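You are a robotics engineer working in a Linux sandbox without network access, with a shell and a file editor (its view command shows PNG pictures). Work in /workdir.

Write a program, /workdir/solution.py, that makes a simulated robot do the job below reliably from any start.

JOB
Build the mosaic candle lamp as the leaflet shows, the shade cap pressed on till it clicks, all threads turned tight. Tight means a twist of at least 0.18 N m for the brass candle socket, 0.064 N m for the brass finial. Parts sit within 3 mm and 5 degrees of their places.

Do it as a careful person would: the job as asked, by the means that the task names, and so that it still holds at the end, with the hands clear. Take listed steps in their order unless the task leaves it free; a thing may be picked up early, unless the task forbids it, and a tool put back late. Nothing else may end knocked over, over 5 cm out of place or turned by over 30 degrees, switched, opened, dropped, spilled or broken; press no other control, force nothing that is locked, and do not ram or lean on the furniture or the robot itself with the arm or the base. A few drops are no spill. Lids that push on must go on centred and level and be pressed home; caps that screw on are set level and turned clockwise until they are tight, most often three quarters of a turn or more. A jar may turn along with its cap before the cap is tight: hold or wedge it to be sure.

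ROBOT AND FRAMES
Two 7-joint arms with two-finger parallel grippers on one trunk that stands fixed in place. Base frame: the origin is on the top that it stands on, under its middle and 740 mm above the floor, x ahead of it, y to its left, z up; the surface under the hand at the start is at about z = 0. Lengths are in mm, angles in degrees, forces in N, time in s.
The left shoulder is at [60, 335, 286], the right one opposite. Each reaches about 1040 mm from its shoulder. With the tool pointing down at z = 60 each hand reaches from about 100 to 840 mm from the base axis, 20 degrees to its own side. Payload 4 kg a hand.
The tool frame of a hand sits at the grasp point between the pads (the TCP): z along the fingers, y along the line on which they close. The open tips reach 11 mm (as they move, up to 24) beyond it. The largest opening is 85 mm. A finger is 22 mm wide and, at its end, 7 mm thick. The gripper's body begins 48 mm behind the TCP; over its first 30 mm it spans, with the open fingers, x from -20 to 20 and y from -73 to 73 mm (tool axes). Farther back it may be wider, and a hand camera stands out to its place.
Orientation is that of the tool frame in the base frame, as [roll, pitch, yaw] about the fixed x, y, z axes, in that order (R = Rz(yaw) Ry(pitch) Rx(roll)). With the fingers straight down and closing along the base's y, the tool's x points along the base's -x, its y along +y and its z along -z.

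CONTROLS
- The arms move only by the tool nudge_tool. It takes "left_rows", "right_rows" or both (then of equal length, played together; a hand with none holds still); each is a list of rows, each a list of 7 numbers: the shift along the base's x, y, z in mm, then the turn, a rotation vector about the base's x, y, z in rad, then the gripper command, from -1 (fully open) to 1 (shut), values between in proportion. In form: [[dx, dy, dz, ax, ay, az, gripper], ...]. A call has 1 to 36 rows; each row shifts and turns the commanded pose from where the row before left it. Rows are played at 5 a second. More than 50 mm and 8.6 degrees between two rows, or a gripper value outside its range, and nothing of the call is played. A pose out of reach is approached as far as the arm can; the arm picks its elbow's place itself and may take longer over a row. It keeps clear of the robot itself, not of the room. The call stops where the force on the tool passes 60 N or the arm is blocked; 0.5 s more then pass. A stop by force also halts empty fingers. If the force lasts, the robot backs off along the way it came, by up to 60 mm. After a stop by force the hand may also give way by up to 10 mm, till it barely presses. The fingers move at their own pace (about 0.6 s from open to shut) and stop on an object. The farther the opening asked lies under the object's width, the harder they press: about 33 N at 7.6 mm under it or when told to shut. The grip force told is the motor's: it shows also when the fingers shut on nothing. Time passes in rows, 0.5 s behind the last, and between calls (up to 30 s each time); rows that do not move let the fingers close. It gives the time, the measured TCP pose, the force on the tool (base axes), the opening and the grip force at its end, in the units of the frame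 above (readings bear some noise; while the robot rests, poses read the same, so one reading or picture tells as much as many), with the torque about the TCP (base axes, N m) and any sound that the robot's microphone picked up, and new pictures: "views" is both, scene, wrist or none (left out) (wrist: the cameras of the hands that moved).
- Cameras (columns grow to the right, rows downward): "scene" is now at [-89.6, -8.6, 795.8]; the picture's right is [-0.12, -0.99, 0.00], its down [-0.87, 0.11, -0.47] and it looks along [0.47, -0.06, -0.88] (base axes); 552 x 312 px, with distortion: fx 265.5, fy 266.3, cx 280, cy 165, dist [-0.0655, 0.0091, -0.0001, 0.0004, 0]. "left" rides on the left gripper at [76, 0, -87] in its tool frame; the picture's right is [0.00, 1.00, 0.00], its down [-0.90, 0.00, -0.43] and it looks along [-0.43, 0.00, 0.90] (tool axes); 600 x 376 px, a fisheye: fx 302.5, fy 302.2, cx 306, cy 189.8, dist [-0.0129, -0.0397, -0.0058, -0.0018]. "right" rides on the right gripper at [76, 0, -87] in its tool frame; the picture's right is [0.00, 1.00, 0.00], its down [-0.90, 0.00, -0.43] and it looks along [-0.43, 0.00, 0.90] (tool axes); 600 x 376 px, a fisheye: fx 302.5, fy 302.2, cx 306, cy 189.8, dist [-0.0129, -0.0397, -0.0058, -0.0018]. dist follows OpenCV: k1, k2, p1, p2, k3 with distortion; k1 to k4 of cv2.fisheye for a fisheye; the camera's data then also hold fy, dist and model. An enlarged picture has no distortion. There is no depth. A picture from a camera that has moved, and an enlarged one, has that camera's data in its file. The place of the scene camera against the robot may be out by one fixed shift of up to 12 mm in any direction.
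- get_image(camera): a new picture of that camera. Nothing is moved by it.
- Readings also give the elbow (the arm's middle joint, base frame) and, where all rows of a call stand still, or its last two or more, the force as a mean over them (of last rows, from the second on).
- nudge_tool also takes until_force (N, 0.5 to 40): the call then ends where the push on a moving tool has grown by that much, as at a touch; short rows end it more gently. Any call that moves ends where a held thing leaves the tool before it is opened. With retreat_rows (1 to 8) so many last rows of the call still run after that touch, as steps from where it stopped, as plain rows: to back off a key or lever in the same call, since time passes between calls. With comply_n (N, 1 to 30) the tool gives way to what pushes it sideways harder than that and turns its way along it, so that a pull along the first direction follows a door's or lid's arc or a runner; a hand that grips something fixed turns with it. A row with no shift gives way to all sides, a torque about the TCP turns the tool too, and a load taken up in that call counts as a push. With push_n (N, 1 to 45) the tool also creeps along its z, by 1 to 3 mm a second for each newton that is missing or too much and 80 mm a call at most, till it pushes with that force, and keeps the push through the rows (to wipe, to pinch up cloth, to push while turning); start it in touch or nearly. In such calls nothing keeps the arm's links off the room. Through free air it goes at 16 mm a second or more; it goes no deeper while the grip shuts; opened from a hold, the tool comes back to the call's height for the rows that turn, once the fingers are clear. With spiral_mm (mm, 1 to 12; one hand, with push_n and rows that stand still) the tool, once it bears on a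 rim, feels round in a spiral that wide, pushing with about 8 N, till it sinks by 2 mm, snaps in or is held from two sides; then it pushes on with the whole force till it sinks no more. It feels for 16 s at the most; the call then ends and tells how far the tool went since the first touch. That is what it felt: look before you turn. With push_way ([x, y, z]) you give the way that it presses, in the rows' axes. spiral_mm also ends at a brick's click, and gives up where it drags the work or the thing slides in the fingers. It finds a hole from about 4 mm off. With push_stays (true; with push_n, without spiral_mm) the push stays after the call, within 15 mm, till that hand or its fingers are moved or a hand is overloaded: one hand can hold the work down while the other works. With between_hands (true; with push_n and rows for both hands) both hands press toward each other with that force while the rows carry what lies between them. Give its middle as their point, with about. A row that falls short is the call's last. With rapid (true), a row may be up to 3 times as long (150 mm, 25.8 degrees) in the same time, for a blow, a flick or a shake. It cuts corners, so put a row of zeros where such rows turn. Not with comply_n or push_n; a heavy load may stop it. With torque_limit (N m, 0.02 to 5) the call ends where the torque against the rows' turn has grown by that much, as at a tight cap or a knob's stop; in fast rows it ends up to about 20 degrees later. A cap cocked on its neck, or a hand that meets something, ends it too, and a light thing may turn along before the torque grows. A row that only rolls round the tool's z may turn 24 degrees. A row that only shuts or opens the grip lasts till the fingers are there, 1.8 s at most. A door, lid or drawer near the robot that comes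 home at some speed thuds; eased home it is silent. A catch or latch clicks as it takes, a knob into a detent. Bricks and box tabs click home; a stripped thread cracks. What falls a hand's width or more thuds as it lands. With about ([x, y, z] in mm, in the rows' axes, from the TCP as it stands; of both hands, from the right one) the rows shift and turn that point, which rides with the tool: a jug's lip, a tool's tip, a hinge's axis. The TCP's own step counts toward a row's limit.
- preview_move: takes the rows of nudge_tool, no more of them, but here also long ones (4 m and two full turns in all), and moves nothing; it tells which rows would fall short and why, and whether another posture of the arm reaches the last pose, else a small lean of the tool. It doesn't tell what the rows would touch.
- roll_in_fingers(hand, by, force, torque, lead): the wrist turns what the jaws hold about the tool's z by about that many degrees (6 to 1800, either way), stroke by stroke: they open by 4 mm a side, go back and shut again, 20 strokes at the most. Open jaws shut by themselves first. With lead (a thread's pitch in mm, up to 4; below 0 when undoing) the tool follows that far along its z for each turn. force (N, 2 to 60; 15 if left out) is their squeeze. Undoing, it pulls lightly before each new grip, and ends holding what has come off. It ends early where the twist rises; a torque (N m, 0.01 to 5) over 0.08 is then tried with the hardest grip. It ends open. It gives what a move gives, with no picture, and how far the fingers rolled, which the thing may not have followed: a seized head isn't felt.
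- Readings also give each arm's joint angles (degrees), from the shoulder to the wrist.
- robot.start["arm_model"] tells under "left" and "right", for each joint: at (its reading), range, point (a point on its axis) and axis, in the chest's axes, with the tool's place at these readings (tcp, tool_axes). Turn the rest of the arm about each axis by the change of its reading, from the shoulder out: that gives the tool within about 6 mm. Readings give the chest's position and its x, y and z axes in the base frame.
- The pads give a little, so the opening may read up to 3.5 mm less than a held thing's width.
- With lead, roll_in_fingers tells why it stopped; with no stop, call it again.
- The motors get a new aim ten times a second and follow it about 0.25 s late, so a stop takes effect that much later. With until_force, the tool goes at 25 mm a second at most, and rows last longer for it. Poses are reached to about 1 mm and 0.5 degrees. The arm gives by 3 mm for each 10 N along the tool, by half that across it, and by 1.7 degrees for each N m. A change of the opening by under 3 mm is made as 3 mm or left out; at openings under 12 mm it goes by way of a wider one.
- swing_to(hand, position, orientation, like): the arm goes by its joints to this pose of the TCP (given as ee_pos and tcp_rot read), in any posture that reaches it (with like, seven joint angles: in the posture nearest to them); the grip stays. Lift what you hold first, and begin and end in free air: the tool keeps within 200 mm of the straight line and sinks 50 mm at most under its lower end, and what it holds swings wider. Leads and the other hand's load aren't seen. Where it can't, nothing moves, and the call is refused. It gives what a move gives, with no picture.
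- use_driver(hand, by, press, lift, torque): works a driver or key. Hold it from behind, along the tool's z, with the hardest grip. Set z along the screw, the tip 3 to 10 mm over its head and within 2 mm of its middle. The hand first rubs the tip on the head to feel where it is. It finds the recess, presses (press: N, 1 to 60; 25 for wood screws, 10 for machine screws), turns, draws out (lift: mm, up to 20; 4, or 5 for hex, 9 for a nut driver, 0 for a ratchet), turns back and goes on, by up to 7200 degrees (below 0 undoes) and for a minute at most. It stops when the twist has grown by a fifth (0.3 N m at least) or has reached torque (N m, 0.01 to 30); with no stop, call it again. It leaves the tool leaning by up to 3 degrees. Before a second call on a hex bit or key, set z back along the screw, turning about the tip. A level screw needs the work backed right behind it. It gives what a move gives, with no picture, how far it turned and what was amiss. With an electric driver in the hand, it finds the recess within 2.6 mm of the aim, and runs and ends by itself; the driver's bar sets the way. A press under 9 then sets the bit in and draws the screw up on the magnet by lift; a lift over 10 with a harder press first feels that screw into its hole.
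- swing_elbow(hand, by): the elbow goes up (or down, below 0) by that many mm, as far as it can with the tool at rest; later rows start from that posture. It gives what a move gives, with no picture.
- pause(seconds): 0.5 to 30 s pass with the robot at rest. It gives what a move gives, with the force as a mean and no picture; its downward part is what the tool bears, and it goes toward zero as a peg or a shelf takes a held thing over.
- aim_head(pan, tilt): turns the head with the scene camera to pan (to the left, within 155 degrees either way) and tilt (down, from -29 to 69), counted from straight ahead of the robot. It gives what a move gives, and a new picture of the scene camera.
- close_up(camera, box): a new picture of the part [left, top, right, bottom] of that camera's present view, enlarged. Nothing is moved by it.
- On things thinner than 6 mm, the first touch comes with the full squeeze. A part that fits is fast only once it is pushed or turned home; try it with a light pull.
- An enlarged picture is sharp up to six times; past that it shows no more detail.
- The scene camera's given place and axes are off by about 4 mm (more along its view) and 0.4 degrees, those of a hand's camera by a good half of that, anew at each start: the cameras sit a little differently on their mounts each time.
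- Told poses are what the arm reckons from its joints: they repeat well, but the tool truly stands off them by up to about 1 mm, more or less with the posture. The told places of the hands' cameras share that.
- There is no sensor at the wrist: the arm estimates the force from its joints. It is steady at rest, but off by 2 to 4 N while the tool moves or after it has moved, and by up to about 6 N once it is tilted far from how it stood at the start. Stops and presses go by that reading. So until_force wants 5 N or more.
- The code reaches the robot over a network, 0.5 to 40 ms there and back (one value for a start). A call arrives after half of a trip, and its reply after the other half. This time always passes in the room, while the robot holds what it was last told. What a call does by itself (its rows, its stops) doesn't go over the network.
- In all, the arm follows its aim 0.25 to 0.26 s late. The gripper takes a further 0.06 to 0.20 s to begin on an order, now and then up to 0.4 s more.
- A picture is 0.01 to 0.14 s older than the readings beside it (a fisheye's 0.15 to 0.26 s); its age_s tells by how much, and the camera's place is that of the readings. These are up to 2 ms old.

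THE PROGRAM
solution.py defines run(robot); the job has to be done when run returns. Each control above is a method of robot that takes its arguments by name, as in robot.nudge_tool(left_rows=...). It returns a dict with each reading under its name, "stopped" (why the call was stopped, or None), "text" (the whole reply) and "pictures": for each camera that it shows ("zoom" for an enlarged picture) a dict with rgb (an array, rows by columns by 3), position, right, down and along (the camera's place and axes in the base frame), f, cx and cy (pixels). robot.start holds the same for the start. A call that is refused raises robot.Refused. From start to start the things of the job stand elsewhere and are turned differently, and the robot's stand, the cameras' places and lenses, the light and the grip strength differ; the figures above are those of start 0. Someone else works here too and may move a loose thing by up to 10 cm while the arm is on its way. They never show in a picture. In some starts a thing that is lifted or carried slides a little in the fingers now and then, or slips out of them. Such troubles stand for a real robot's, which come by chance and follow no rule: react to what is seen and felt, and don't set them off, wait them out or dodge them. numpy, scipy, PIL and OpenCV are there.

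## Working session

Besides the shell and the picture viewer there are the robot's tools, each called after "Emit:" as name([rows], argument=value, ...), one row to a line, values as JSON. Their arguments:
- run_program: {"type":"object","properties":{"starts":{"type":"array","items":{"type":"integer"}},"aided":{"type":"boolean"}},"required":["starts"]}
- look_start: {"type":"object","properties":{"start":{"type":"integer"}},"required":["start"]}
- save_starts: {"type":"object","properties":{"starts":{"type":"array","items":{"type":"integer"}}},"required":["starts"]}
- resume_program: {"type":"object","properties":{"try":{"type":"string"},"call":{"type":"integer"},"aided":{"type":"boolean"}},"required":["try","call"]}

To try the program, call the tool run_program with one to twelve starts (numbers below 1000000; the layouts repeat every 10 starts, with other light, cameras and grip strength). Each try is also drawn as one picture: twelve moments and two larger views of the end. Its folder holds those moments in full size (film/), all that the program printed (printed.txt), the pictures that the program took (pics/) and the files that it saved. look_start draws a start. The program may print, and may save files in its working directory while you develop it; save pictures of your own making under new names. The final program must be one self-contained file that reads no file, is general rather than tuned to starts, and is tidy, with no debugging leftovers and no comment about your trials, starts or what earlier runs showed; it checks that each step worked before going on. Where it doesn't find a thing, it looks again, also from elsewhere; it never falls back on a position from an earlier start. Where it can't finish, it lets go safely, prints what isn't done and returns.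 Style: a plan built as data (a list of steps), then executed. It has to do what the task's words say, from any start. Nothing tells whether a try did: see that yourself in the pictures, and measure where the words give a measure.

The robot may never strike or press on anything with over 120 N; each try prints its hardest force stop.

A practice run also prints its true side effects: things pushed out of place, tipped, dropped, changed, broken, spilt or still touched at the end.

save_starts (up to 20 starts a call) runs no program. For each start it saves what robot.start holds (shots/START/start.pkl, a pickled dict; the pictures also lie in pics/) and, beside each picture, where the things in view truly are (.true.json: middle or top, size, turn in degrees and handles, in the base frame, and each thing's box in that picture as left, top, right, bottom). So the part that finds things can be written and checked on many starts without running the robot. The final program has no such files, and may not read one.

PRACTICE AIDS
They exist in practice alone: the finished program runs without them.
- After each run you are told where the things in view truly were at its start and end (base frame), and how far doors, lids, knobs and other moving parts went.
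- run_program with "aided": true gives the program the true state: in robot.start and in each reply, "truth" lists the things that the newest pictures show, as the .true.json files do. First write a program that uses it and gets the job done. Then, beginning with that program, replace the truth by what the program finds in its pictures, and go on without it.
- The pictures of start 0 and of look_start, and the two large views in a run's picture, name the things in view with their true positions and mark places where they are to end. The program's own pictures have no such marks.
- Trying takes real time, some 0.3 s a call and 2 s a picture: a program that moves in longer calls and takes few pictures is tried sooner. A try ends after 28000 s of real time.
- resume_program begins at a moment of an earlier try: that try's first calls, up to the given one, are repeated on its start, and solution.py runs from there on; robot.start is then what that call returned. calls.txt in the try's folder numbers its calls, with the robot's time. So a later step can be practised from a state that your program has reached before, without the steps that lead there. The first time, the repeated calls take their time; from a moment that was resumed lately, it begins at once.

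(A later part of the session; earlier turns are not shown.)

Emit:
run_program(starts=[0])

```text
start 0: the program ran to its end; ended at 10 s after 10 calls; force stops 0; side effects: none; picture: runs/004_start0/film.png
truly, at the start (base frame, mm): brass lamp foot middle [443.0, -140.0, 68.0], turned 146.0 degrees; brass dome middle [670.0, -230.0, 12.0], turned 109.0 degrees; blue bead middle [315.0, 72.0, 9.0], turned 103.0 degrees; brass baluster middle [544.0, -317.0, 22.0], turned 120.0 degrees; red bead middle [591.0, -65.0, 9.0], turned 107.0 degrees; brass shade ring middle [252.0, -23.0, 8.0], turned 169.0 degrees; short lamp candle middle [480.0, -271.0, 19.0], turned 161.0 degrees; mosaic lamp shade middle [136.0, 51.0, 59.0], turned 145.0 degrees; brass candle socket middle [235.0, 103.0, 15.0], turned -77.0 degrees; brass shade cap middle [612.0, -389.0, 18.0], turned -74.0 degrees; brass finial middle [338.0, -93.0, 20.0], turned -16.0 degrees; leaflet middle [368.0, -370.0, 133.0], turned 132.0 degrees
truly, at the end (base frame, mm): brass lamp foot middle [443.0, -140.0, 68.0], turned 146.0 degrees; brass dome middle [670.0, -230.0, 12.0], turned 109.0 degrees; blue bead middle [315.0, 72.0, 9.0], turned 103.0 degrees; brass baluster middle [544.0, -317.0, 22.0], turned 120.0 degrees; red bead middle [591.0, -65.0, 9.0], turned 107.0 degrees; brass shade ring middle [252.0, -23.0, 8.0], turned 169.0 degrees; short lamp candle middle [480.0, -271.0, 19.0], turned 161.0 degrees; mosaic lamp shade middle [136.0, 51.0, 59.0], turned 145.0 degrees; brass candle socket middle [235.0, 103.0, 15.0], turned -77.0 degrees; brass shade cap middle [612.0, -389.0, 18.0], turned -74.0 degrees; brass finial middle [338.0, -93.0, 20.0], turned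 -16.0 degrees; leaflet middle [368.0, -370.0, 133.0], turned 132.0 degrees
['Refused', 'start']
time_s: 1.7
left_ee_pos: [438.0, 139.5, 344.4]
left_tcp_rot: [-180.0, 0.0, -180.0]
left_force: [-0.1, -0.1, 0.0]
left_ft_torque: [0.03, -0.01, 0.0]
left_gripper_width: 85.2
left_grip_force: 0.0
left_joint angles: [-0.4, 19.4, -38.8, 80.5, 12.1, 84.3, 141.9]
left_elbow: [196.0, 338.1, 684.0]
right_ee_pos: [464.1, -450.0, 480.3]
right_tcp_rot: [179.8, 0.2, -180.0]
right_force: [-1.5, 1.7, 0.5]
right_ft_torque: [-0.35, -0.39, -0.12]
right_gripper_width: 85.2
right_grip_force: 0.0
right_joint angles: [-50.2, 29.7, -74.2, 52.5, 31.5, 114.7, 172.8]
right_elbow: [182.9, -492.9, 653.9]
right joints al
time_s: 5.1
left_ee_pos: [499.6, 99.9, 344.5]
left_tcp_rot: [179.9, 0.3, -69.9]
left_force: [-0.4, 0.6, 1.6]
left_ft_torque: [-0.11, 0.08, 0.07]
left_gripper_width: 85.2
left_grip_force: 0.0
left_joint angles: [19.2, 26.8, -14.7, 65.6, 6.6, 88.7, 37.4]
left_elbow: [240.2, 274.0, 661.9]
right_ee_pos: [464.2, -449.8, 480.0]
right_tcp_rot: [-180.0, 0.1, 180.0]
right_force: [-1.3, 1.7, 0.4]
right_ft_torque: [-0.31, -0.36, -0.15]
right_gripper_width: 85.2
right_grip_force: 0.0
right_joint angles: [-49.9, 29.7, -74.1, 52.5, 31.7, 114.8, 172.7]
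right_elbow: [183.0, -491.8, 654.0]
left joints allow a 
time_s: 8.1
left_ee_pos: [499.6, 49.9, 299.8]
left_tcp_rot: [-179.9, -0.3, 19.9]
left_force: [0.0, -0.3, 0.8]
left_ft_torque: [0.08, 0.02, 0.11]
left_gripper_width: 85.2
left_grip_force: 0.1
left_joint angles: [34.7, 29.7, 3.9, 67.9, -1.7, 82.3, -51.1]
left_elbow: [235.1, 215.0, 651.0]
right_ee_pos: [464.2, -449.8, 480.0]
right_tcp_rot: [-180.0, 0.1, 180.0]
right_force: [-1.4, 1.8, 0.5]
right_ft_torque: [-0.31, -0.37, -0.18]
right_gripper_width: 85.2
right_grip_force: 0.0
right_joint angles: [-49.9, 29.7, -74.1, 52.5, 31.7, 114.8, 172.7]
right_elbow: [183.0, -491.8, 654.0]
left joints allow a 
time_s: 10.3
left_ee_pos: [525.6, -110.0, 303.6]
left_tcp_rot: [178.2, 21.1, 32.6]
left_force: [-0.4, 2.5, -2.3]
left_ft_torque: [-0.37, 0.19, 0.12]
left_gripper_width: 85.2
left_grip_force: 0.1
left_joint angles: [33.7, 63.2, -1.1, 5.1, -21.4, 116.9, -76.1]
left_elbow: [375.1, 125.9, 476.0]
left hand out of reach, approached as far as the arm can: row 5 (row 5: joint 6 at its end (1 is at the shoulder); short by 29.0 mm and 4.0 degrees)
right_ee_pos: [464.2, -449.8, 480.0]
right_tcp_rot: [-180.0, 0.1, 180.0]
right_force: [-1.4, 1.6, 0.3]
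right_ft_torque: [-0.32, -0.37, -0.2]
right_gripper_wid
taken
```

```bash
cd /workdir; ls runs/004_start0/pics; python3 - <<'E'
from PIL import Image
import glob
f=sorted(glob.glob('runs/004_start0/pics/*zoom.png'))
ims=[Image.open(x).rotate(180) for x in f]
W=Image.new('RGB',(1800,1200))
W.paste(ims[0],(0,0))
W.paste(Image.open(sorted(glob.glob('runs/004_start0/pics/*left.png'))[-1]),(0,600))
for k,(i,j) in enumerate([(1,1),(0,1),(1,0),(0,0)]): W.paste(ims[k+1],(600+600*i,600*j))
W.save('pics/leaf.png')
E
```

```text
000_left.json
000_left.png
000_right.json
000_right.png
000_scene.json
000_scene.png
007_left.json
007_left.png
008_zoom.json
008_zoom.png
009_zoom.json
009_zoom.png
010_zoom.json
010_zoom.png
011_zoom.json
011_zoom.png
012_zoom.json
012_zoom.png
```

View /workdir/pics/leaf.png

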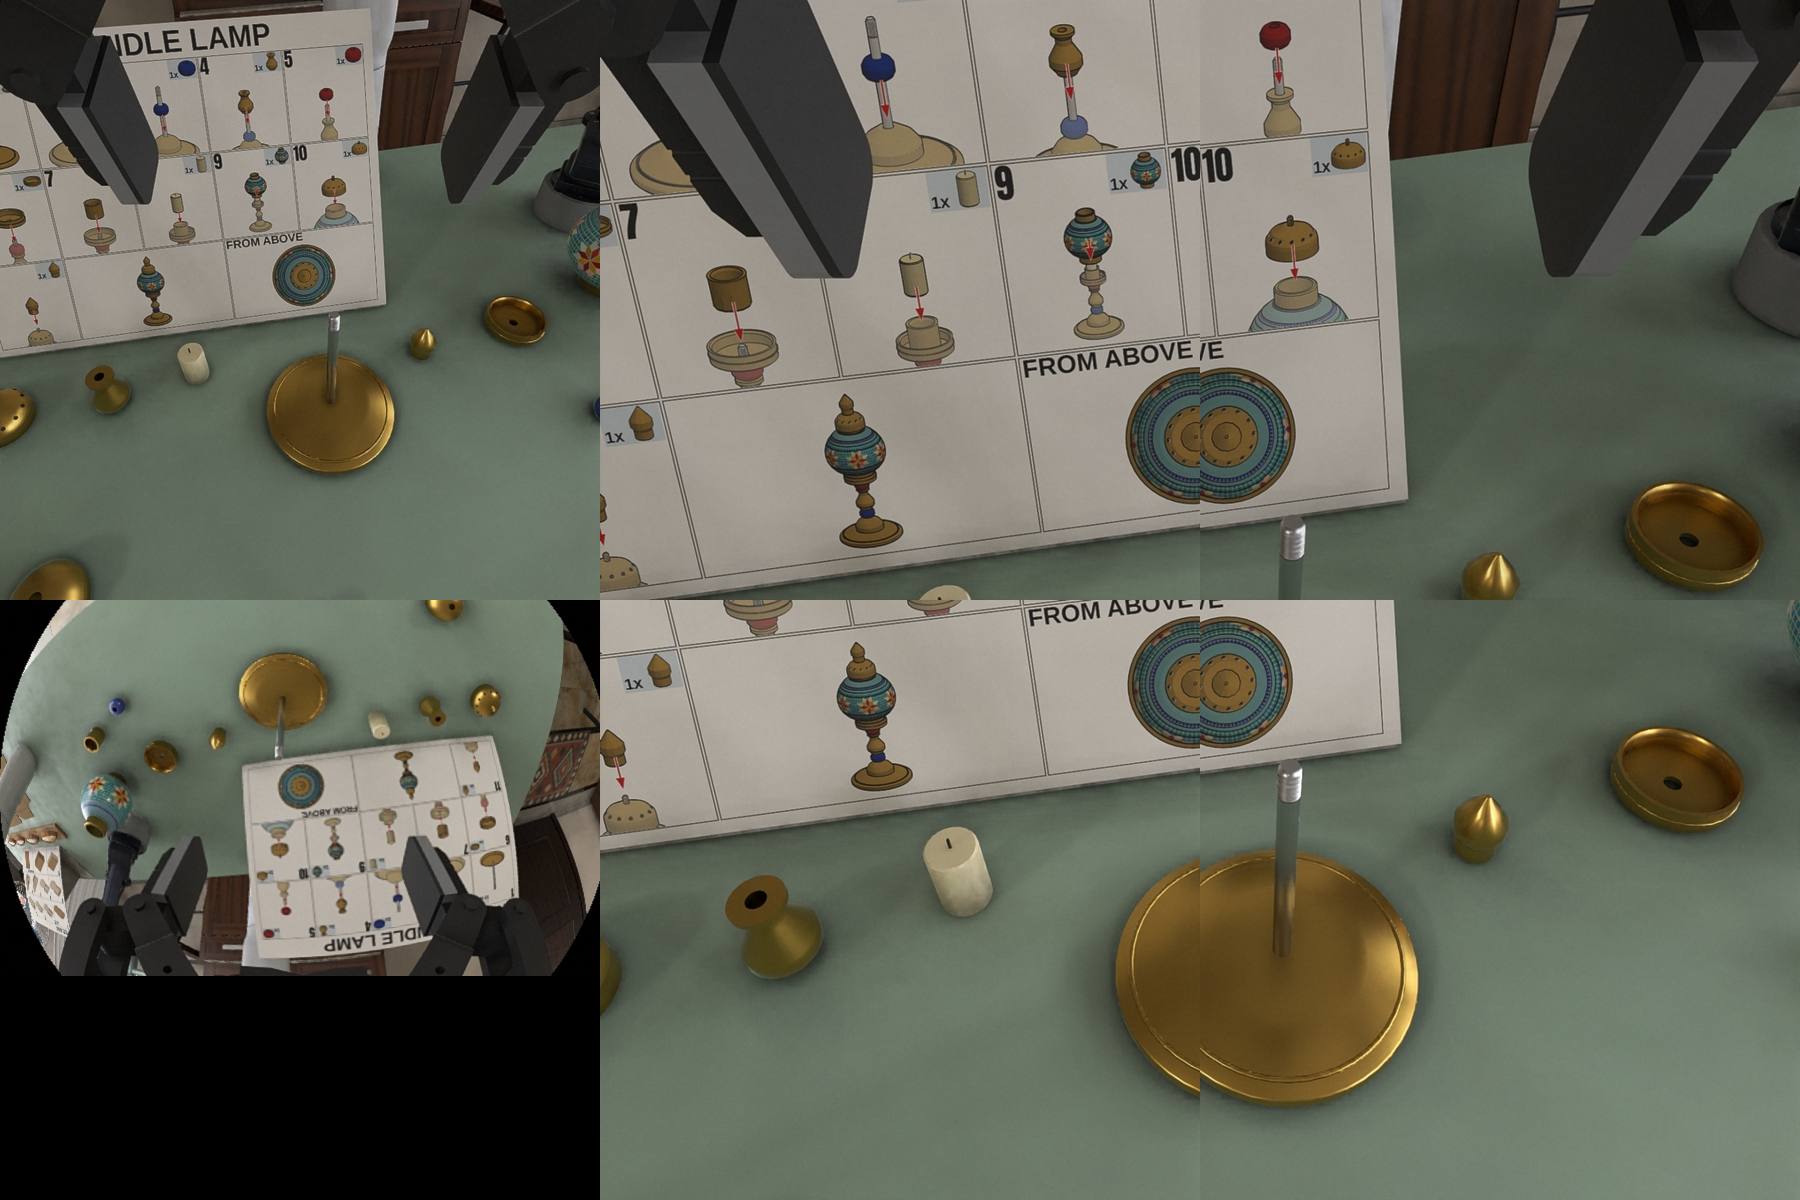

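```bash
cd /workdir; cat > dev/xlib.py <<'E'
import numpy as np, pickle, cv2
from scipy.spatial.transform import Rotation as Rot
def R_of(r,h): return Rot.from_euler('xyz',r[h+'_tcp_rot'],degrees=True).as_matrix()
def tool(head,lean=0):
    R=np.array([[-1,0,0],[0,1,0],[0,0,-1.]])
    return Rot.from_euler('z',head,degrees=True).as_matrix()@Rot.from_euler('y',-lean,degrees=True).as_matrix()@R
class Kin:
    def __init__(s,start,h):
        m=start['arm_model'][h]; c=np.array(start['chest position']); A=np.array(start['chest axes']).T
        s.q0=np.radians(m['at']); s.P=np.array(m['point'])@A.T+c; s.A=np.array(m['axis'])@A.T
        s.A/=np.linalg.norm(s.A,axis=1)[:,None]
        s.tcp=A@np.array(m['tcp'])+c; s.R=A@np.array(m['tool_axes']).T; s.lim=np.radians(m['range'])
    def fk(s,q):
        R=np.eye(3);t=np.zeros(3);P=[];A=[]
        for i in range(7):
            P.append(R@s.P[i]+t);A.append(R@s.A[i])
            Ri=cv2.Rodrigues(s.A[i]*(q[i]-s.q0[i]))[0]
            t=t+R@(s.P[i]-Ri@s.P[i]);R=R@Ri
        return R@s.tcp+t,R@s.R,np.array(P),np.array(A)
    def ik(s,p,R,q,it=100,up=0):
        q=np.array(q,float)
        for _ in range(it):
            t,Rt,P,A=s.fk(q)
            e=np.r_[(p-t)/300,cv2.Rodrigues(R@Rt.T)[0].ravel()]
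            J=np.vstack([np.cross(A,t-P).T/300,A.T])
            Ji=J.T@np.linalg.inv(J@J.T+1e-4*np.eye(6))
            d=Ji@e
            if up:
                g=np.zeros(7);g[:3]=np.cross(A[:3],P[3]-P[:3])[:,2]/300
                d+=up*(g-Ji@(J@g))*(_<it-10)
            q=np.clip(q+d*min(1,.3/(np.abs(d).max()+1e-9)),s.lim[:,0],s.lim[:,1])
        return q,np.linalg.norm(e)*300
def project(pic,X):
    X=np.asarray(X,float)-pic['position']
    x,y,z=X@np.array(pic['right']),X@np.array(pic['down']),X@np.array(pic['along'])
    m=pic.get('model')
    if m=='fisheye':
        r=np.hypot(x,y)+1e-9;th=np.arctan2(r,z);k=pic['dist'];d=th*(1+k[0]*th**2+k[1]*th**4+k[2]*th**6+k[3]*th**8)
        u,v=x/r*d,y/r*d
    else:
        u,v=x/z,y/z
        if m=='radial':
            k=pic['dist'];r2=u*u+v*v;f=1+k[0]*r2+k[1]*r2*r2+k[4]*r2**3
            u,v=u*f+2*k[2]*u*v+k[3]*(r2+2*u*u),v*f+k[2]*(r2+2*v*v)+2*k[3]*u*v
    return np.stack([pic['cx']+pic['f']*u,pic['cy']+pic.get('fy',pic['f'])*v],-1)
class Bot:
    def __init__(s,robot):
        s.robot=robot;s.r=robot.start;s.g={'left':-1,'right':-1};s.pics={};s.log=[]
    def p(s,h): return np.array(s.r[h+'_ee_pos'])
    def R(s,h): return R_of(s.r,h)
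    def show(s,h,tag=''):
        r=s.r
        extra=[l for l in r['text'].split('\n') if not l.startswith(('left_','right_','time_s','chest','head pan','left joints allow','right joints allow'))]
        print(tag,'t',r['time_s'],h,r[h+'_ee_pos'],r[h+'_tcp_rot'],'F',r[h+'_force'],'T',r[h+'_ft_torque'],'w',r[h+'_gripper_width'],r[h+'_grip_force'],'q',np.round(r[h+'_joint angles']).astype(int).tolist(),r['stopped'] or '',extra or '')
    def rows(s,h,rows,tag='',**k):
        s.r=s.robot.nudge_tool(**{h+'_rows':[[float(x) for x in q] for q in rows]},**k);s.g[h]=rows[-1][6]
        if tag is not None: s.show(h,tag)
    def go(s,h,p,R=None,g=None,step=40,tag='go',**k):
        if g is None:g=s.g[h]
        if R is None:R=s.R(h)
        d=np.array(p)-s.p(h); w=Rot.from_matrix(R@s.R(h).T).as_rotvec()
        n=int(max(np.linalg.norm(d)/step,np.linalg.norm(w)/0.14))+1
        d=d/n;w=w/n
        while n>0:
            m=min(n,34)
            s.rows(h,[list(d)+list(w)+[g]]*m+([[0]*6+[g]] if m==n and not k else []),tag,**k); n-=m
    def grip(s,h,w,tag='grip'):
        s.rows(h,[[0]*6+[np.clip(1-2*w/85,-1,1)]]*2,tag)
    def swing(s,h,p,R,like=None):
        k={} if like is None else {'like':[float(x) for x in like]}
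        s.r=s.robot.swing_to(hand=h,position=[float(x) for x in p],orientation=Rot.from_matrix(R).as_euler('xyz',degrees=True).tolist(),**k);s.show(h,'swing')
    def shot(s,h,name):
        p=s.robot.get_image(camera=h)['pictures'][h];s.pics[h]=p;s.log.append((name,p,s.p(h) if h!='scene' else None,s.R(h) if h!='scene' else None));return p
    def zoom(s,h,X,rad,name):
        pic=s.pics[h]
        c=project(pic,X);r=pic['f']*rad/np.linalg.norm(np.array(X)-pic['position'])
        H,W=pic['rgb'].shape[:2]
        box=[max(0,c[0]-r),max(0,c[1]-r),min(W,c[0]+r),min(H,c[1]+r)]
        p=s.robot.close_up(camera=h,box=[int(round(x)) for x in box])['pictures']['zoom']
        s.log.append((name,p,s.p(h) if h!='scene' else None,s.R(h) if h!='scene' else None));return p
    def save(s): pickle.dump(s.log,open('log.pkl','wb'))
T0=dict(foot=(443,-140,136),dome=(670,-230,24),blue=(315,72,18),baluster=(544,-317,44),red=(591,-65,18),ring=(252,-23,15),candle=(480,-271,38),shade=(136,51,118),socket=(235,103,29),cap=(612,-389,36),finial=(338,-93,39))
E
cat > dev/e1.py <<'E'
def run(robot):
    b=Bot(robot)
    K=Kin(robot.start,'right')
    b.go('left',[400,400,344])
    b.go('right',[465,-280,347],tool(90))
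    b.go('right',[500,-200,300],tool(180))
    for n,head in [('dome',180),('red',180),('baluster',200),('cap',200),('candle',220),('foot',180),('finial',220),('ring',180),('blue',180),('socket',180),('shade',200)]:
        x,y,h=T0[n]
        R=tool(head)
        rad={'foot':75,'shade':75}.get(n,35)
        z={'foot':190,'shade':180}.get(n,150)
        cam=R@np.array([76,0,-87])
        b.go('right',[b.p('right')[0],b.p('right')[1],220])
        p=np.array([x-cam[0]*.8,y-cam[1]*.8,220])
        b.go('right',p,R)
        b.go('right',[p[0],p[1],z],R)
        b.shot('right',n+'_full')
        b.zoom('right',[x,y,h/2],rad,n+'_top')
    b.save()
E
cat dev/xlib.py dev/e1.py > solution.py
```

```text
(no output)
```

Emit:
run_program(starts=[0])

```text
start 0: the program ran to its end; ended at 34 s after 58 calls; force stops 0; side effects: none; picture: runs/005_start0/film.png
truly, at the start (base frame, mm): brass lamp foot middle [443.0, -140.0, 68.0], turned 146.0 degrees; brass dome middle [670.0, -230.0, 12.0], turned 109.0 degrees; blue bead middle [315.0, 72.0, 9.0], turned 103.0 degrees; brass baluster middle [544.0, -317.0, 22.0], turned 120.0 degrees; red bead middle [591.0, -65.0, 9.0], turned 107.0 degrees; brass shade ring middle [252.0, -23.0, 8.0], turned 169.0 degrees; short lamp candle middle [480.0, -271.0, 19.0], turned 161.0 degrees; mosaic lamp shade middle [136.0, 51.0, 59.0], turned 145.0 degrees; brass candle socket middle [235.0, 103.0, 15.0], turned -77.0 degrees; brass shade cap middle [612.0, -389.0, 18.0], turned -74.0 degrees; brass finial middle [338.0, -93.0, 20.0], turned -16.0 degrees; leaflet middle [368.0, -370.0, 133.0], turned 132.0 degrees
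truly, at the end (base frame, mm): brass lamp foot middle [443.0, -140.0, 68.0], turned 146.0 degrees; brass dome middle [670.0, -230.0, 12.0], turned 109.0 degrees; blue bead middle [315.0, 72.0, 9.0], turned 103.0 degrees; brass baluster middle [544.0, -317.0, 22.0], turned 120.0 degrees; red bead middle [591.0, -65.0, 9.0], turned 107.0 degrees; brass shade ring middle [252.0, -23.0, 8.0], turned 169.0 degrees; short lamp candle middle [480.0, -271.0, 19.0], turned 161.0 degrees; mosaic lamp shade middle [136.0, 51.0, 59.0], turned 145.0 degrees; brass candle socket middle [235.0, 103.0, 15.0], turned -77.0 degrees; brass shade cap middle [612.0, -389.0, 18.0], turned -74.0 degrees; brass finial middle [338.0, -93.0, 20.0], turned -16.0 degrees; leaflet middle [368.0, -370.0, 133.0], turned 132.0 degrees
] w 85.2 0.1 q [-26, 78, -122, 104, 70, 117, 176]  ['right hand out of reach, approached as far as the arm can: row 1 (row 1: joint 6, 7 at its end (1 is at the shoulder); short by 16.0 mm and 5.0 degrees)']
go t 27.1 right [446.2, -249.6, 219.8] [-178.4, 0.3, -99.4] F [-0.3, 0.5, 0.6] T [-0.04, 0.02, 0.07] w 85.2 0.0 q [-26, 78, -122, 104, 70, 117, 176]  
go t 27.8 right [439.5, -240.6, 219.8] [-177.8, 0.3, -96.8] F [-0.6, 1.3, -0.1] T [-0.09, 0.16, 0.08] w 85.2 0.1 q [-25, 78, -123, 105, 70, 117, 175]  ['right hand out of reach, approached as far as the arm can: row 1 (row 1: joint 6, 7 at its end (1 is at the shoulder); short by 18.0 mm and 5.0 degrees)']
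go t 28.5 right [433.5, -232.2, 217.1] [-177.8, 0.3, -94.8] F [-0.1, 1.1, -0.4] T [-0.02, 0.03, 0.15] w 85.2 0.0 q [-24, 78, -123, 106, 70, 117, 175]  ['right hand out of reach, approached as far as the arm can: row 1 (row 1: joint 6, 7 at its end (1 is at the shoulder); short by 18.0 mm and 5.0 degrees)']
go t 29.5 right [433.7, -232.1, 220.1] [-177.8, 0.3, -94.8] F [-0.2, 0.8, -0.8] T [0.05, 0.01, 0.09] w 85.2 0.1 q [-24, 78, -123, 105, 70, 117, 176]  
go t 30.5 right [409.7, -203.2, 219.8] [-177.8, 0.1, -87.1] F [-0.1, 0.3, -0.3] T [0.01, 0.0, 0.13] w 85.2 0.0 q [-19, 78, -124, 108, 68, 117, 175]  ['right hand out of reach, approached as far as the arm can: row 2 (row 2: joint 6, 7 at its end (1 is at the shoulder); short by 33.0 mm and 8.0 degrees)']
go t 31.4 right [378.7, -165.5, 211.1] [-177.9, -0.3, -76.8] F [-0.2, 0.9, 1.1] T [-0.2, 0.06, 0.13] w 85.2 0.0 q [-12, 79, -125, 111, 67, 118, 175]  ['right hand out of reach, approached as far as the arm can: row 2 (row 2: joint 6, 7 at its end (1 is at the shoulder); short by 22.0 mm and 6.0 degrees)']
go t 32.5 right [377.7, -165.8, 219.3] [-177.9, -0.3, -76.9] F [-1.1, 1.1, 0.9] T [-0.21, 0.02, 0.11] w 85.2 0.1 q [-12, 78, -125, 110, 66, 118, 175]  
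go t 33.3 right [369.5, -160.3, 218.9] [-177.9, -0.3, -74.9] F [-0.5, 0.7, 1.2] T [-0.09, 0.04, 0.0] w 85.2 0.1 q [-11, 78, -125, 111, 66, 117, 175]  ['right hand out of reach, approached as far as the arm can: row 1 (row 1: joint 6, 7 at its end (1 is at the shoulder); short by 16.0 mm and 5.0 degrees)']
go t 34.0 right [351.1, -149.3, 217.0] [-177.5, -0.5, -69.5] F [0.1, 0.1, 1.2] T [0.2, 0.15, 0.1] w 85.2 0.1 q [-8, 78, -126, 113, 64, 117, 175]  ['right hand out of reach, approached as far as the arm can: row 1 (row 1: joint 6, 7 at its end (1 is at the shoulder); short by 8.0 mm and 3.0 degrees)']
```

```bash
cd /workdir; sed -i "s/tool(90))/tool(-90))/; s/tool(180))/tool(-179))/" dev/e1.py; cat dev/xlib.py dev/e1.py > solution.py
cat > dev/mont.py <<'E'
import sys,pickle,numpy as np,cv2,re
run,pat,out=sys.argv[1:4]; cols=int(sys.argv[4]) if len(sys.argv)>4 else 4; sz=int(sys.argv[5]) if len(sys.argv)>5 else 450
import glob
L=pickle.load(open(glob.glob(f'/workdir/runs/{run}*/**/log.pkl',recursive=True)[0],'rb'))
ims=[]
for e in L:
    if re.search(pat,e[0]):
        im=e[1]['rgb']; s=sz/max(im.shape[:2]); im=cv2.resize(im,None,fx=s,fy=s,interpolation=cv2.INTER_AREA if s<1 else cv2.INTER_CUBIC)
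        c=np.zeros((sz,sz,3),np.uint8); c[:im.shape[0],:im.shape[1]]=im[:sz,:sz]; cv2.putText(c,e[0],(3,14),0,.5,(255,255,0),1); ims.append(c)
while len(ims)%cols: ims.append(np.zeros_like(ims[0]))
cv2.imwrite('/workdir/pics/'+out,np.vstack([np.hstack(ims[i:i+cols]) for i in range(0,len(ims),cols)])[...,::-1])
E
```

```text
(no output)
```

Emit:
run_program(starts=[0])

```text
start 0: the program ran to its end; ended at 52 s after 58 calls; force stops 0; side effects: none; picture: runs/006_start0/film.png
truly, at the start (base frame, mm): brass lamp foot middle [443.0, -140.0, 68.0], turned 146.0 degrees; brass dome middle [670.0, -230.0, 12.0], turned 109.0 degrees; blue bead middle [315.0, 72.0, 9.0], turned 103.0 degrees; brass baluster middle [544.0, -317.0, 22.0], turned 120.0 degrees; red bead middle [591.0, -65.0, 9.0], turned 107.0 degrees; brass shade ring middle [252.0, -23.0, 8.0], turned 169.0 degrees; short lamp candle middle [480.0, -271.0, 19.0], turned 161.0 degrees; mosaic lamp shade middle [136.0, 51.0, 59.0], turned 145.0 degrees; brass candle socket middle [235.0, 103.0, 15.0], turned -77.0 degrees; brass shade cap middle [612.0, -389.0, 18.0], turned -74.0 degrees; brass finial middle [338.0, -93.0, 20.0], turned -16.0 degrees; leaflet middle [368.0, -370.0, 133.0], turned 132.0 degrees
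truly, at the end (base frame, mm): brass lamp foot middle [443.0, -140.0, 68.0], turned 146.0 degrees; brass dome middle [670.0, -230.0, 12.0], turned 109.0 degrees; blue bead middle [315.0, 72.0, 9.0], turned 103.0 degrees; brass baluster middle [544.0, -317.0, 22.0], turned 120.0 degrees; red bead middle [591.0, -65.0, 9.0], turned 107.0 degrees; brass shade ring middle [252.0, -23.0, 8.0], turned 169.0 degrees; short lamp candle middle [480.0, -271.0, 19.0], turned 161.0 degrees; mosaic lamp shade middle [136.0, 51.0, 59.0], turned 145.0 degrees; brass candle socket middle [235.0, 103.0, 15.0], turned -77.0 degrees; brass shade cap middle [612.0, -389.0, 18.0], turned -74.0 degrees; brass finial middle [338.0, -93.0, 20.0], turned -16.0 degrees; cheese pide middle [-233.0, 275.0, 23.0], turned 138.0 degrees
truly, parts that move: pide box lid flap turns from 90 (shut) to 0 (open) degrees: 0 at the start, 0 to 0 on the way, 0 at the end
 [-27, 19, -39, 106, 13, 60, 24]  
go t 31.9 right [381.4, -140.2, 220.0] [179.7, 0.4, -0.2] F [-0.4, -1.0, 1.3] T [0.39, 0.18, 0.06] w 85.2 0.0 q [5, 18, -33, 106, 11, 60, -42]  
go t 32.8 right [382.6, -139.9, 189.8] [-179.8, -0.2, -0.1] F [-0.3, 0.1, 1.5] T [0.04, -0.08, 0.01] w 85.2 0.0 q [4, 20, -34, 109, 14, 54, -45]  
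go t 33.8 right [382.9, -140.2, 219.9] [-179.8, -0.2, -0.2] F [-0.2, 0.2, -0.4] T [0.09, 0.14, 0.11] w 85.2 0.1 q [3, 18, -34, 106, 12, 59, -42]  
go t 35.8 right [290.8, -132.2, 219.8] [-180.0, -0.2, 40.0] F [-1.5, -0.3, 0.1] T [0.19, -0.14, 0.08] w 85.2 0.1 q [0, 10, -46, 117, 8, 56, -10]  
go t 36.9 right [291.4, -131.1, 150.2] [-179.9, 0.1, 40.4] F [-0.5, 0.6, 1.7] T [-0.15, 0.03, 0.14] w 85.2 0.1 q [6, 18, -42, 124, 17, 44, -19]  
go t 38.1 right [291.7, -131.1, 220.0] [-179.9, 0.0, 40.4] F [-1.9, -0.8, 0.0] T [0.18, -0.13, 0.2] w 85.2 0.1 q [0, 10, -45, 117, 8, 57, -9]  
go t 40.0 right [191.2, -23.8, 220.1] [179.7, 0.1, 0.1] F [-0.9, -0.8, 0.1] T [0.3, -0.21, 0.01] w 85.2 0.0 q [44, 12, -27, 113, 6, 58, -73]  
go t 41.1 right [190.9, -22.6, 150.1] [-179.9, 0.2, -0.3] F [-1.5, 1.6, 0.5] T [-0.12, -0.13, 0.06] w 85.2 0.0 q [46, 19, -25, 120, 11, 44, -79]  
go t 42.4 right [190.9, -22.8, 220.2] [-179.6, -0.1, -0.2] F [-1.5, -0.5, -0.5] T [0.16, -0.08, 0.05] w 85.2 0.1 q [44, 11, -27, 113, 6, 57, -74]  
go t 43.7 right [255.2, 71.7, 219.3] [179.9, 0.0, -0.2] F [-1.2, 0.1, 0.0] T [-0.12, -0.26, 0.01] w 85.2 0.1 q [47, 26, -24, 93, 11, 64, -75]  
go t 44.8 right [253.4, 72.5, 150.4] [179.9, 0.0, 0.3] F [-1.8, 0.9, 0.7] T [-0.08, -0.19, -0.01] w 85.2 0.0 q [49, 31, -22, 99, 14, 53, -77]  
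go t 46.0 right [253.3, 72.0, 220.5] [180.0, 0.0, 0.3] F [0.7, 0.0, 1.6] T [0.03, 0.14, 0.16] w 85.2 0.0 q [48, 25, -24, 93, 11, 64, -74]  
go t 47.3 right [174.3, 103.6, 219.0] [179.9, 0.0, -0.2] F [-1.3, -0.4, 1.0] T [0.22, -0.21, 0.08] w 85.2 0.1 q [57, 26, -26, 93, 12, 64, -87]  
go t 48.5 right [174.2, 102.2, 150.0] [179.9, 0.1, -0.2] F [-1.1, 1.0, 2.2] T [-0.02, -0.13, -0.04] w 85.2 0.0 q [59, 31, -24, 99, 15, 53, -89]  
go t 49.7 right [174.6, 102.6, 220.5] [-180.0, 0.1, -0.1] F [-1.4, 1.2, 0.0] T [-0.14, -0.02, 0.07] w 85.2 0.1 q [58, 26, -25, 93, 12, 64, -86]  
go t 51.2 right [78.9, 30.0, 220.4] [-180.0, -0.1, 20.0] F [-0.7, -0.9, 0.8] T [0.2, 0.17, 0.07] w 85.2 0.1 q [60, 16, -33, 108, 10, 59, -78]  
go t 52.4 right [78.6, 30.3, 179.7] [179.9, 0.0, 19.9] F [0.0, 1.4, 1.9] T [-0.11, 0.11, 0.14] w 85.2 0.1 q [62, 20, -32, 112, 13, 52, -81]
```

```bash
cd /workdir; ls runs/006*; python3 dev/mont.py 006 _top m.png 4 450
```

```text
calls.txt
film
film.png
log.pkl
pics
printed.txt
solution.py
```

View /workdir/pics/m.png

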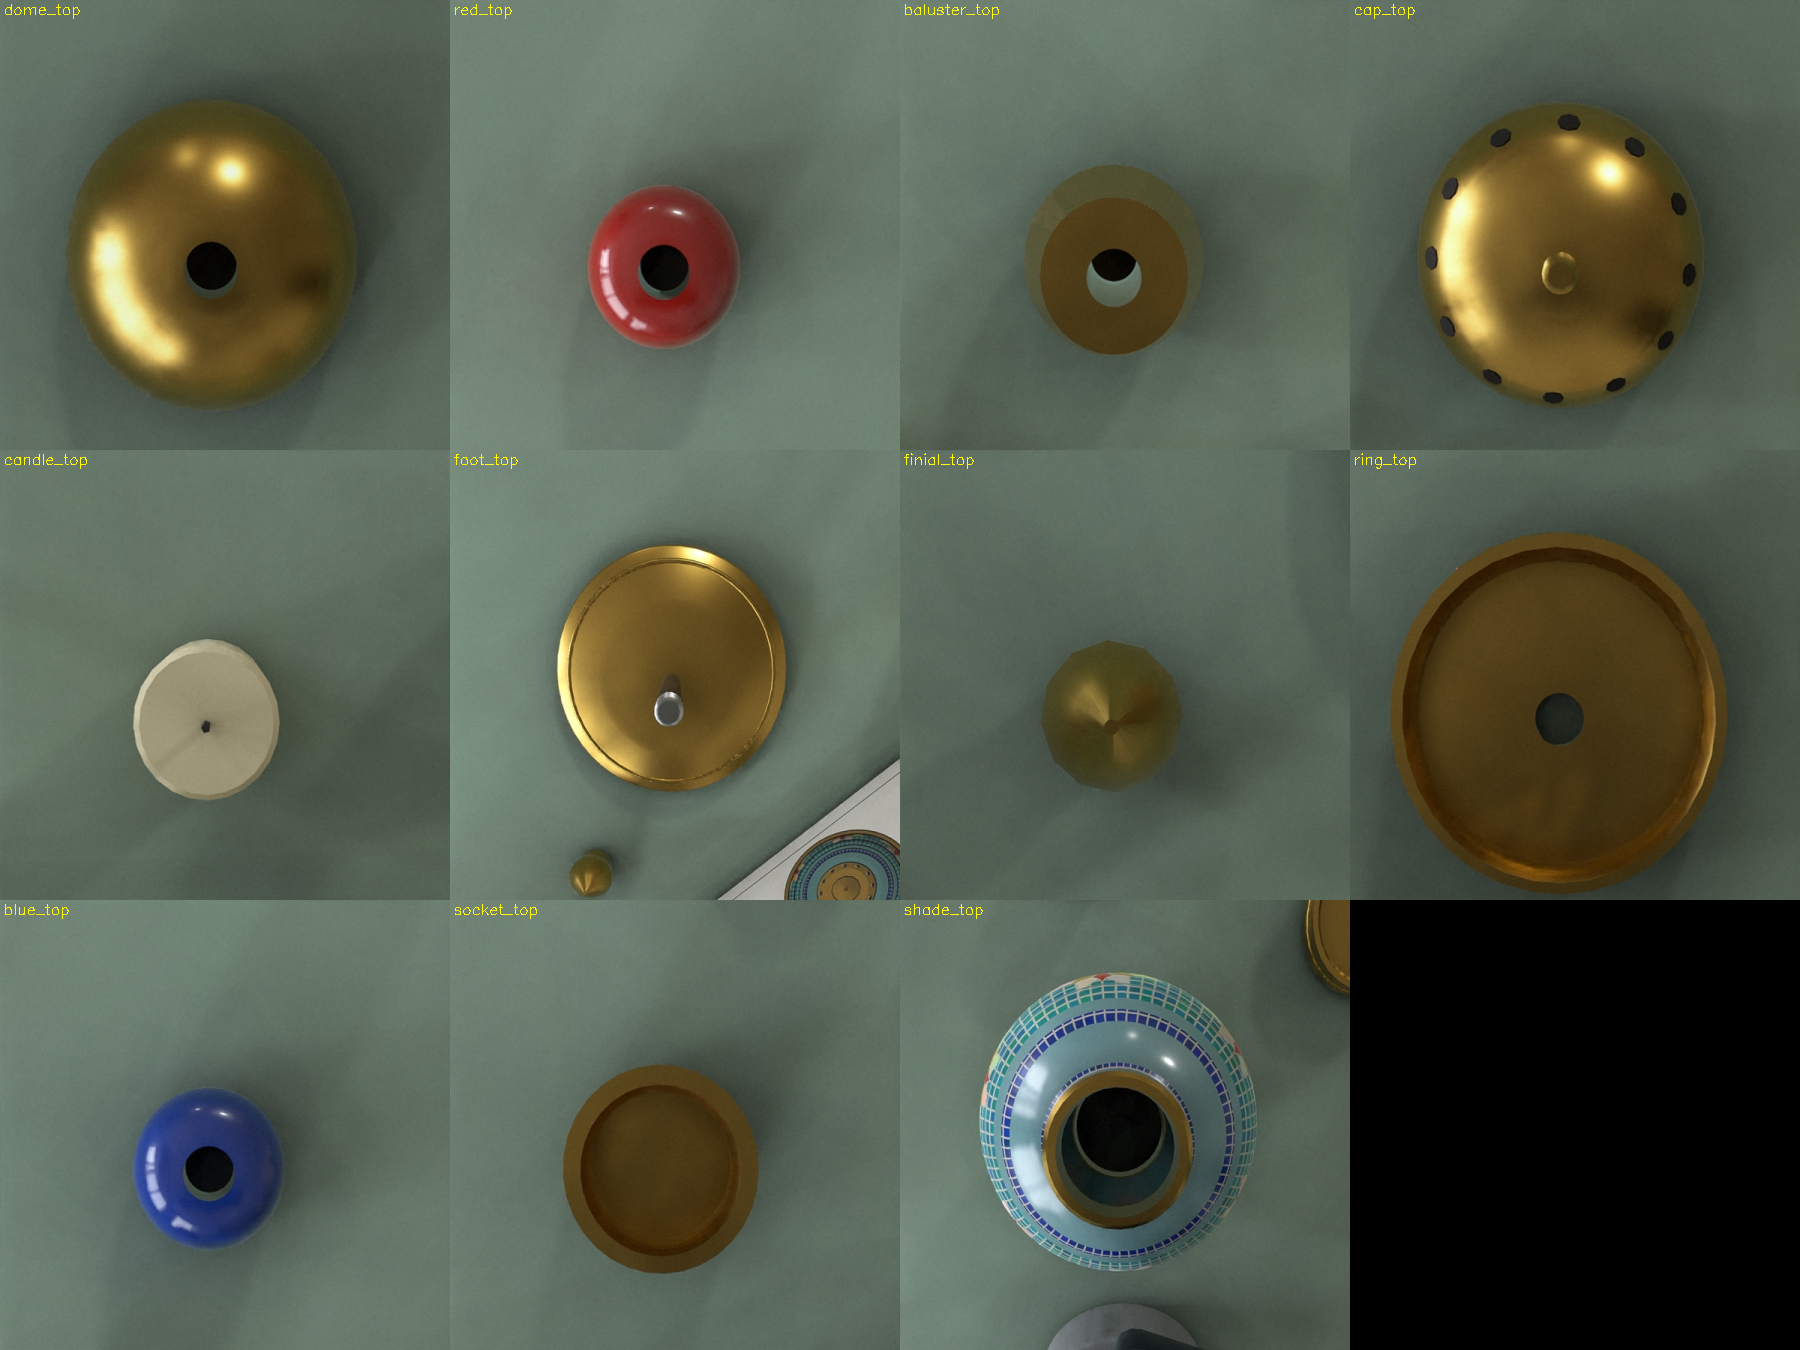

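```bash
cd /workdir; cat > dev/e2.py <<'E'
def run(robot):
    b=Bot(robot)
    KL=Kin(robot.start,'left')
    RL=tool(-90,90);pL=np.array([450,200,200.])
    best=None
    for q7 in(-120,0,120):
      for q5 in (-90,0,90):
        q,e=KL.ik(pL,RL,np.radians([0,40,0,100,q5,60,q7]),up=.3)
        if e<1 and (best is None or np.abs(q[[0,2,4,6]]).max()<np.abs(best[[0,2,4,6]]).max()):best=q
    b.go('left',[450,300,344])
    b.swing('left',pL,RL,np.degrees(best))
    b.go('right',[465,-280,347],tool(-90))
    b.go('right',[500,-200,300],tool(-179))
    b.shot('left','l')
    for n,z,head in [('dome',24,180),('red',26,180),('baluster',36,220),('cap',24,220),('candle',40,220),('finial',30,220),('ring',22,180),('blue',26,180),('socket',30,180),('shade',124,180)]:
        x,y,h=T0[n]
        R=tool(head)
        b.go('right',[x,y,220],R,g=-1,tag=None)
        b.go('right',[x,y,z+25],R,tag=None)
        b.go('right',[x,y,z],R,tag=n)
        b.grip('right',0)
        b.go('right',[x,y,250],R,tag=n)
        b.shot('right',n+'_own')
        b.zoom('right',b.p('right')-[0,0,10],50,n+'_ownz')
        b.go('right',[450,60,250],tool(180),tag=None)
        b.go('right',[450,60,250],tool(90),tag=None)
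        rad=75 if n=='shade' else 35
        b.go('right',[450,60,124+z-h/2],tool(90),tag='side')
        b.zoom('left',b.p('right')-[0,0,z-h/2],rad,n+'_side')
        b.go('right',[450,90,280+z],tool(90),tag='under')
        b.zoom('left',b.p('right')-[0,0,z-h/4],rad,n+'_under')
        b.go('right',[450,60,250],tool(180),tag=None)
        b.go('right',[x,y,250],R,tag=None)
        b.go('right',[x,y,z+20],R,tag=None)
        b.go('right',[x,y,z+.5],R,tag=None)
        b.grip('right',85)
        b.go('right',[x,y,220],R,tag=None)
    b.save()
E
cat dev/xlib.py dev/e2.py > solution.py
```

```text
(no output)
```

Emit:
run_program(starts=[0])

```text
start 0: the program ran to its end; ended at 297 s after 195 calls; force stops 0; side effects: none; picture: runs/007_start0/film.png
truly, at the start (base frame, mm): brass lamp foot middle [443.0, -140.0, 68.0], turned 146.0 degrees; brass dome middle [670.0, -230.0, 12.0], turned 109.0 degrees; blue bead middle [315.0, 72.0, 9.0], turned 103.0 degrees; brass baluster middle [544.0, -317.0, 22.0], turned 120.0 degrees; red bead middle [591.0, -65.0, 9.0], turned 107.0 degrees; brass shade ring middle [252.0, -23.0, 8.0], turned 169.0 degrees; short lamp candle middle [480.0, -271.0, 19.0], turned 161.0 degrees; mosaic lamp shade middle [136.0, 51.0, 59.0], turned 145.0 degrees; brass candle socket middle [235.0, 103.0, 15.0], turned -77.0 degrees; brass shade cap middle [612.0, -389.0, 18.0], turned -74.0 degrees; brass finial middle [338.0, -93.0, 20.0], turned -16.0 degrees; leaflet middle [368.0, -370.0, 133.0], turned 132.0 degrees
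truly, at the end (base frame, mm): brass lamp foot middle [443.0, -140.0, 68.0], turned 146.0 degrees; brass dome middle [671.0, -230.0, 12.0], turned 108.0 degrees; blue bead middle [316.0, 72.0, 9.0], turned 109.0 degrees; brass baluster middle [544.0, -317.0, 22.0], turned 112.0 degrees; red bead middle [590.0, -65.0, 9.0], turned 108.0 degrees; brass shade ring middle [249.0, -23.0, 8.0], turned 168.0 degrees; short lamp candle middle [481.0, -270.0, 19.0], turned 163.0 degrees; mosaic lamp shade middle [137.0, 51.0, 59.0], turned 143.0 degrees; brass candle socket middle [236.0, 103.0, 15.0], turned -77.0 degrees; brass shade cap middle [612.0, -389.0, 18.0], turned -72.0 degrees; brass finial middle [339.0, -93.0, 20.0], turned -16.0 degrees
truly, parts that move: pide box lid flap turns from 90 (shut) to 0 (open) degrees: 0 at the start, 0 to 0 on the way, 0 at the end
.6, 25.9] [-180.0, -0.1, 0.2] F [-1.1, 0.7, 0.2] T [-0.16, -0.05, 0.03] w 26.4 33.2 q [45, 46, -20, 100, 23, 38, -77]  
blue t 224.5 right [314.2, 72.3, 250.7] [-180.0, 0.2, 0.1] F [-0.7, 0.7, -1.1] T [-0.32, 0.04, 0.14] w 25.6 32.9 q [40, 28, -27, 84, 13, 72, -69]  
side t 230.7 right [450.3, 59.1, 140.4] [179.9, 0.0, -89.9] F [-1.6, 0.4, -0.2] T [0.09, -0.06, 0.06] w 25.6 32.7 q [42, 41, -4, 78, 3, 61, -137]  
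under t 232.5 right [448.8, 91.0, 306.0] [179.9, 0.0, -89.9] F [-1.7, 0.1, -0.4] T [0.09, -0.11, 0.16] w 25.6 32.7 q [46, 38, -3, 52, 2, 90, -138]  
grip t 241.7 right [315.8, 71.8, 26.2] [179.9, 0.0, 0.4] F [-1.4, 1.2, 0.9] T [-0.13, -0.01, 0.25] w 85.2 0.0 q [46, 46, -18, 100, 21, 38, -75]  
socket t 247.6 right [235.0, 102.3, 30.5] [-179.9, -0.2, 0.0] F [-0.9, 0.0, -0.2] T [0.22, -0.08, 0.13] w 85.2 0.0 q [55, 44, -20, 102, 23, 38, -88]  
grip t 249.3 right [235.0, 102.3, 30.7] [-179.9, -0.2, 0.0] F [-1.0, -0.1, 0.1] T [0.21, -0.09, 0.11] w 31.6 33.0 q [55, 44, -20, 102, 23, 38, -88]  
socket t 251.4 right [234.9, 103.1, 250.2] [179.9, 0.2, 0.0] F [-1.4, 1.0, 0.0] T [-0.2, -0.25, 0.11] w 31.6 33.1 q [50, 27, -27, 85, 13, 71, -79]  
side t 258.0 right [450.1, 59.7, 139.1] [-179.9, 0.1, -90.2] F [-1.4, -0.3, 0.4] T [0.06, -0.03, 0.11] w 31.6 33.5 q [43, 41, -3, 78, 2, 61, -136]  
under t 259.9 right [449.8, 90.5, 310.2] [179.7, -0.1, -90.2] F [-0.7, 0.9, 1.7] T [0.07, -0.08, 0.21] w 31.6 33.4 q [46, 38, -3, 51, 2, 91, -138]  
grip t 269.2 right [235.3, 103.3, 30.4] [179.9, -0.1, -0.3] F [-2.3, 1.4, 1.3] T [-0.25, -0.12, 0.0] w 85.2 0.0 q [56, 44, -18, 101, 21, 38, -86]  
shade t 274.5 right [135.1, 51.4, 124.0] [180.0, 0.0, 0.0] F [-1.7, 2.1, 0.1] T [-0.15, -0.26, 0.08] w 85.2 0.0 q [59, 28, -26, 112, 17, 44, -96]  
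grip t 276.3 right [135.2, 50.8, 124.9] [180.0, 0.0, 0.1] F [-1.5, 1.3, 2.7] T [-0.31, -0.25, 0.04] w 43.6 32.9 q [59, 28, -26, 112, 17, 44, -96]  
shade t 277.8 right [136.3, 51.6, 250.0] [179.9, 0.0, 0.0] F [-1.8, 0.5, -0.5] T [-0.03, -0.13, 0.04] w 43.6 32.6 q [55, 17, -30, 100, 9, 66, -88]  
side t 284.8 right [450.2, 60.3, 188.5] [179.7, 0.1, -90.0] F [-2.1, -1.1, -0.3] T [0.06, -0.21, 0.24] w 43.6 32.1 q [44, 38, -1, 74, 1, 68, -135]  
under t 286.8 right [449.7, 90.2, 404.2] [-179.9, -0.1, -90.0] F [-2.0, 1.4, -2.7] T [-0.2, -0.31, 0.04] w 43.6 32.7 q [47, 42, 1, 27, 0, 111, -137]  
grip t 296.0 right [136.5, 51.3, 125.4] [180.0, 0.0, -0.1] F [-1.6, -0.5, 0.5] T [0.14, -0.04, 0.08] w 85.2 0.0 q [61, 27, -24, 112, 16, 44, -94]
```

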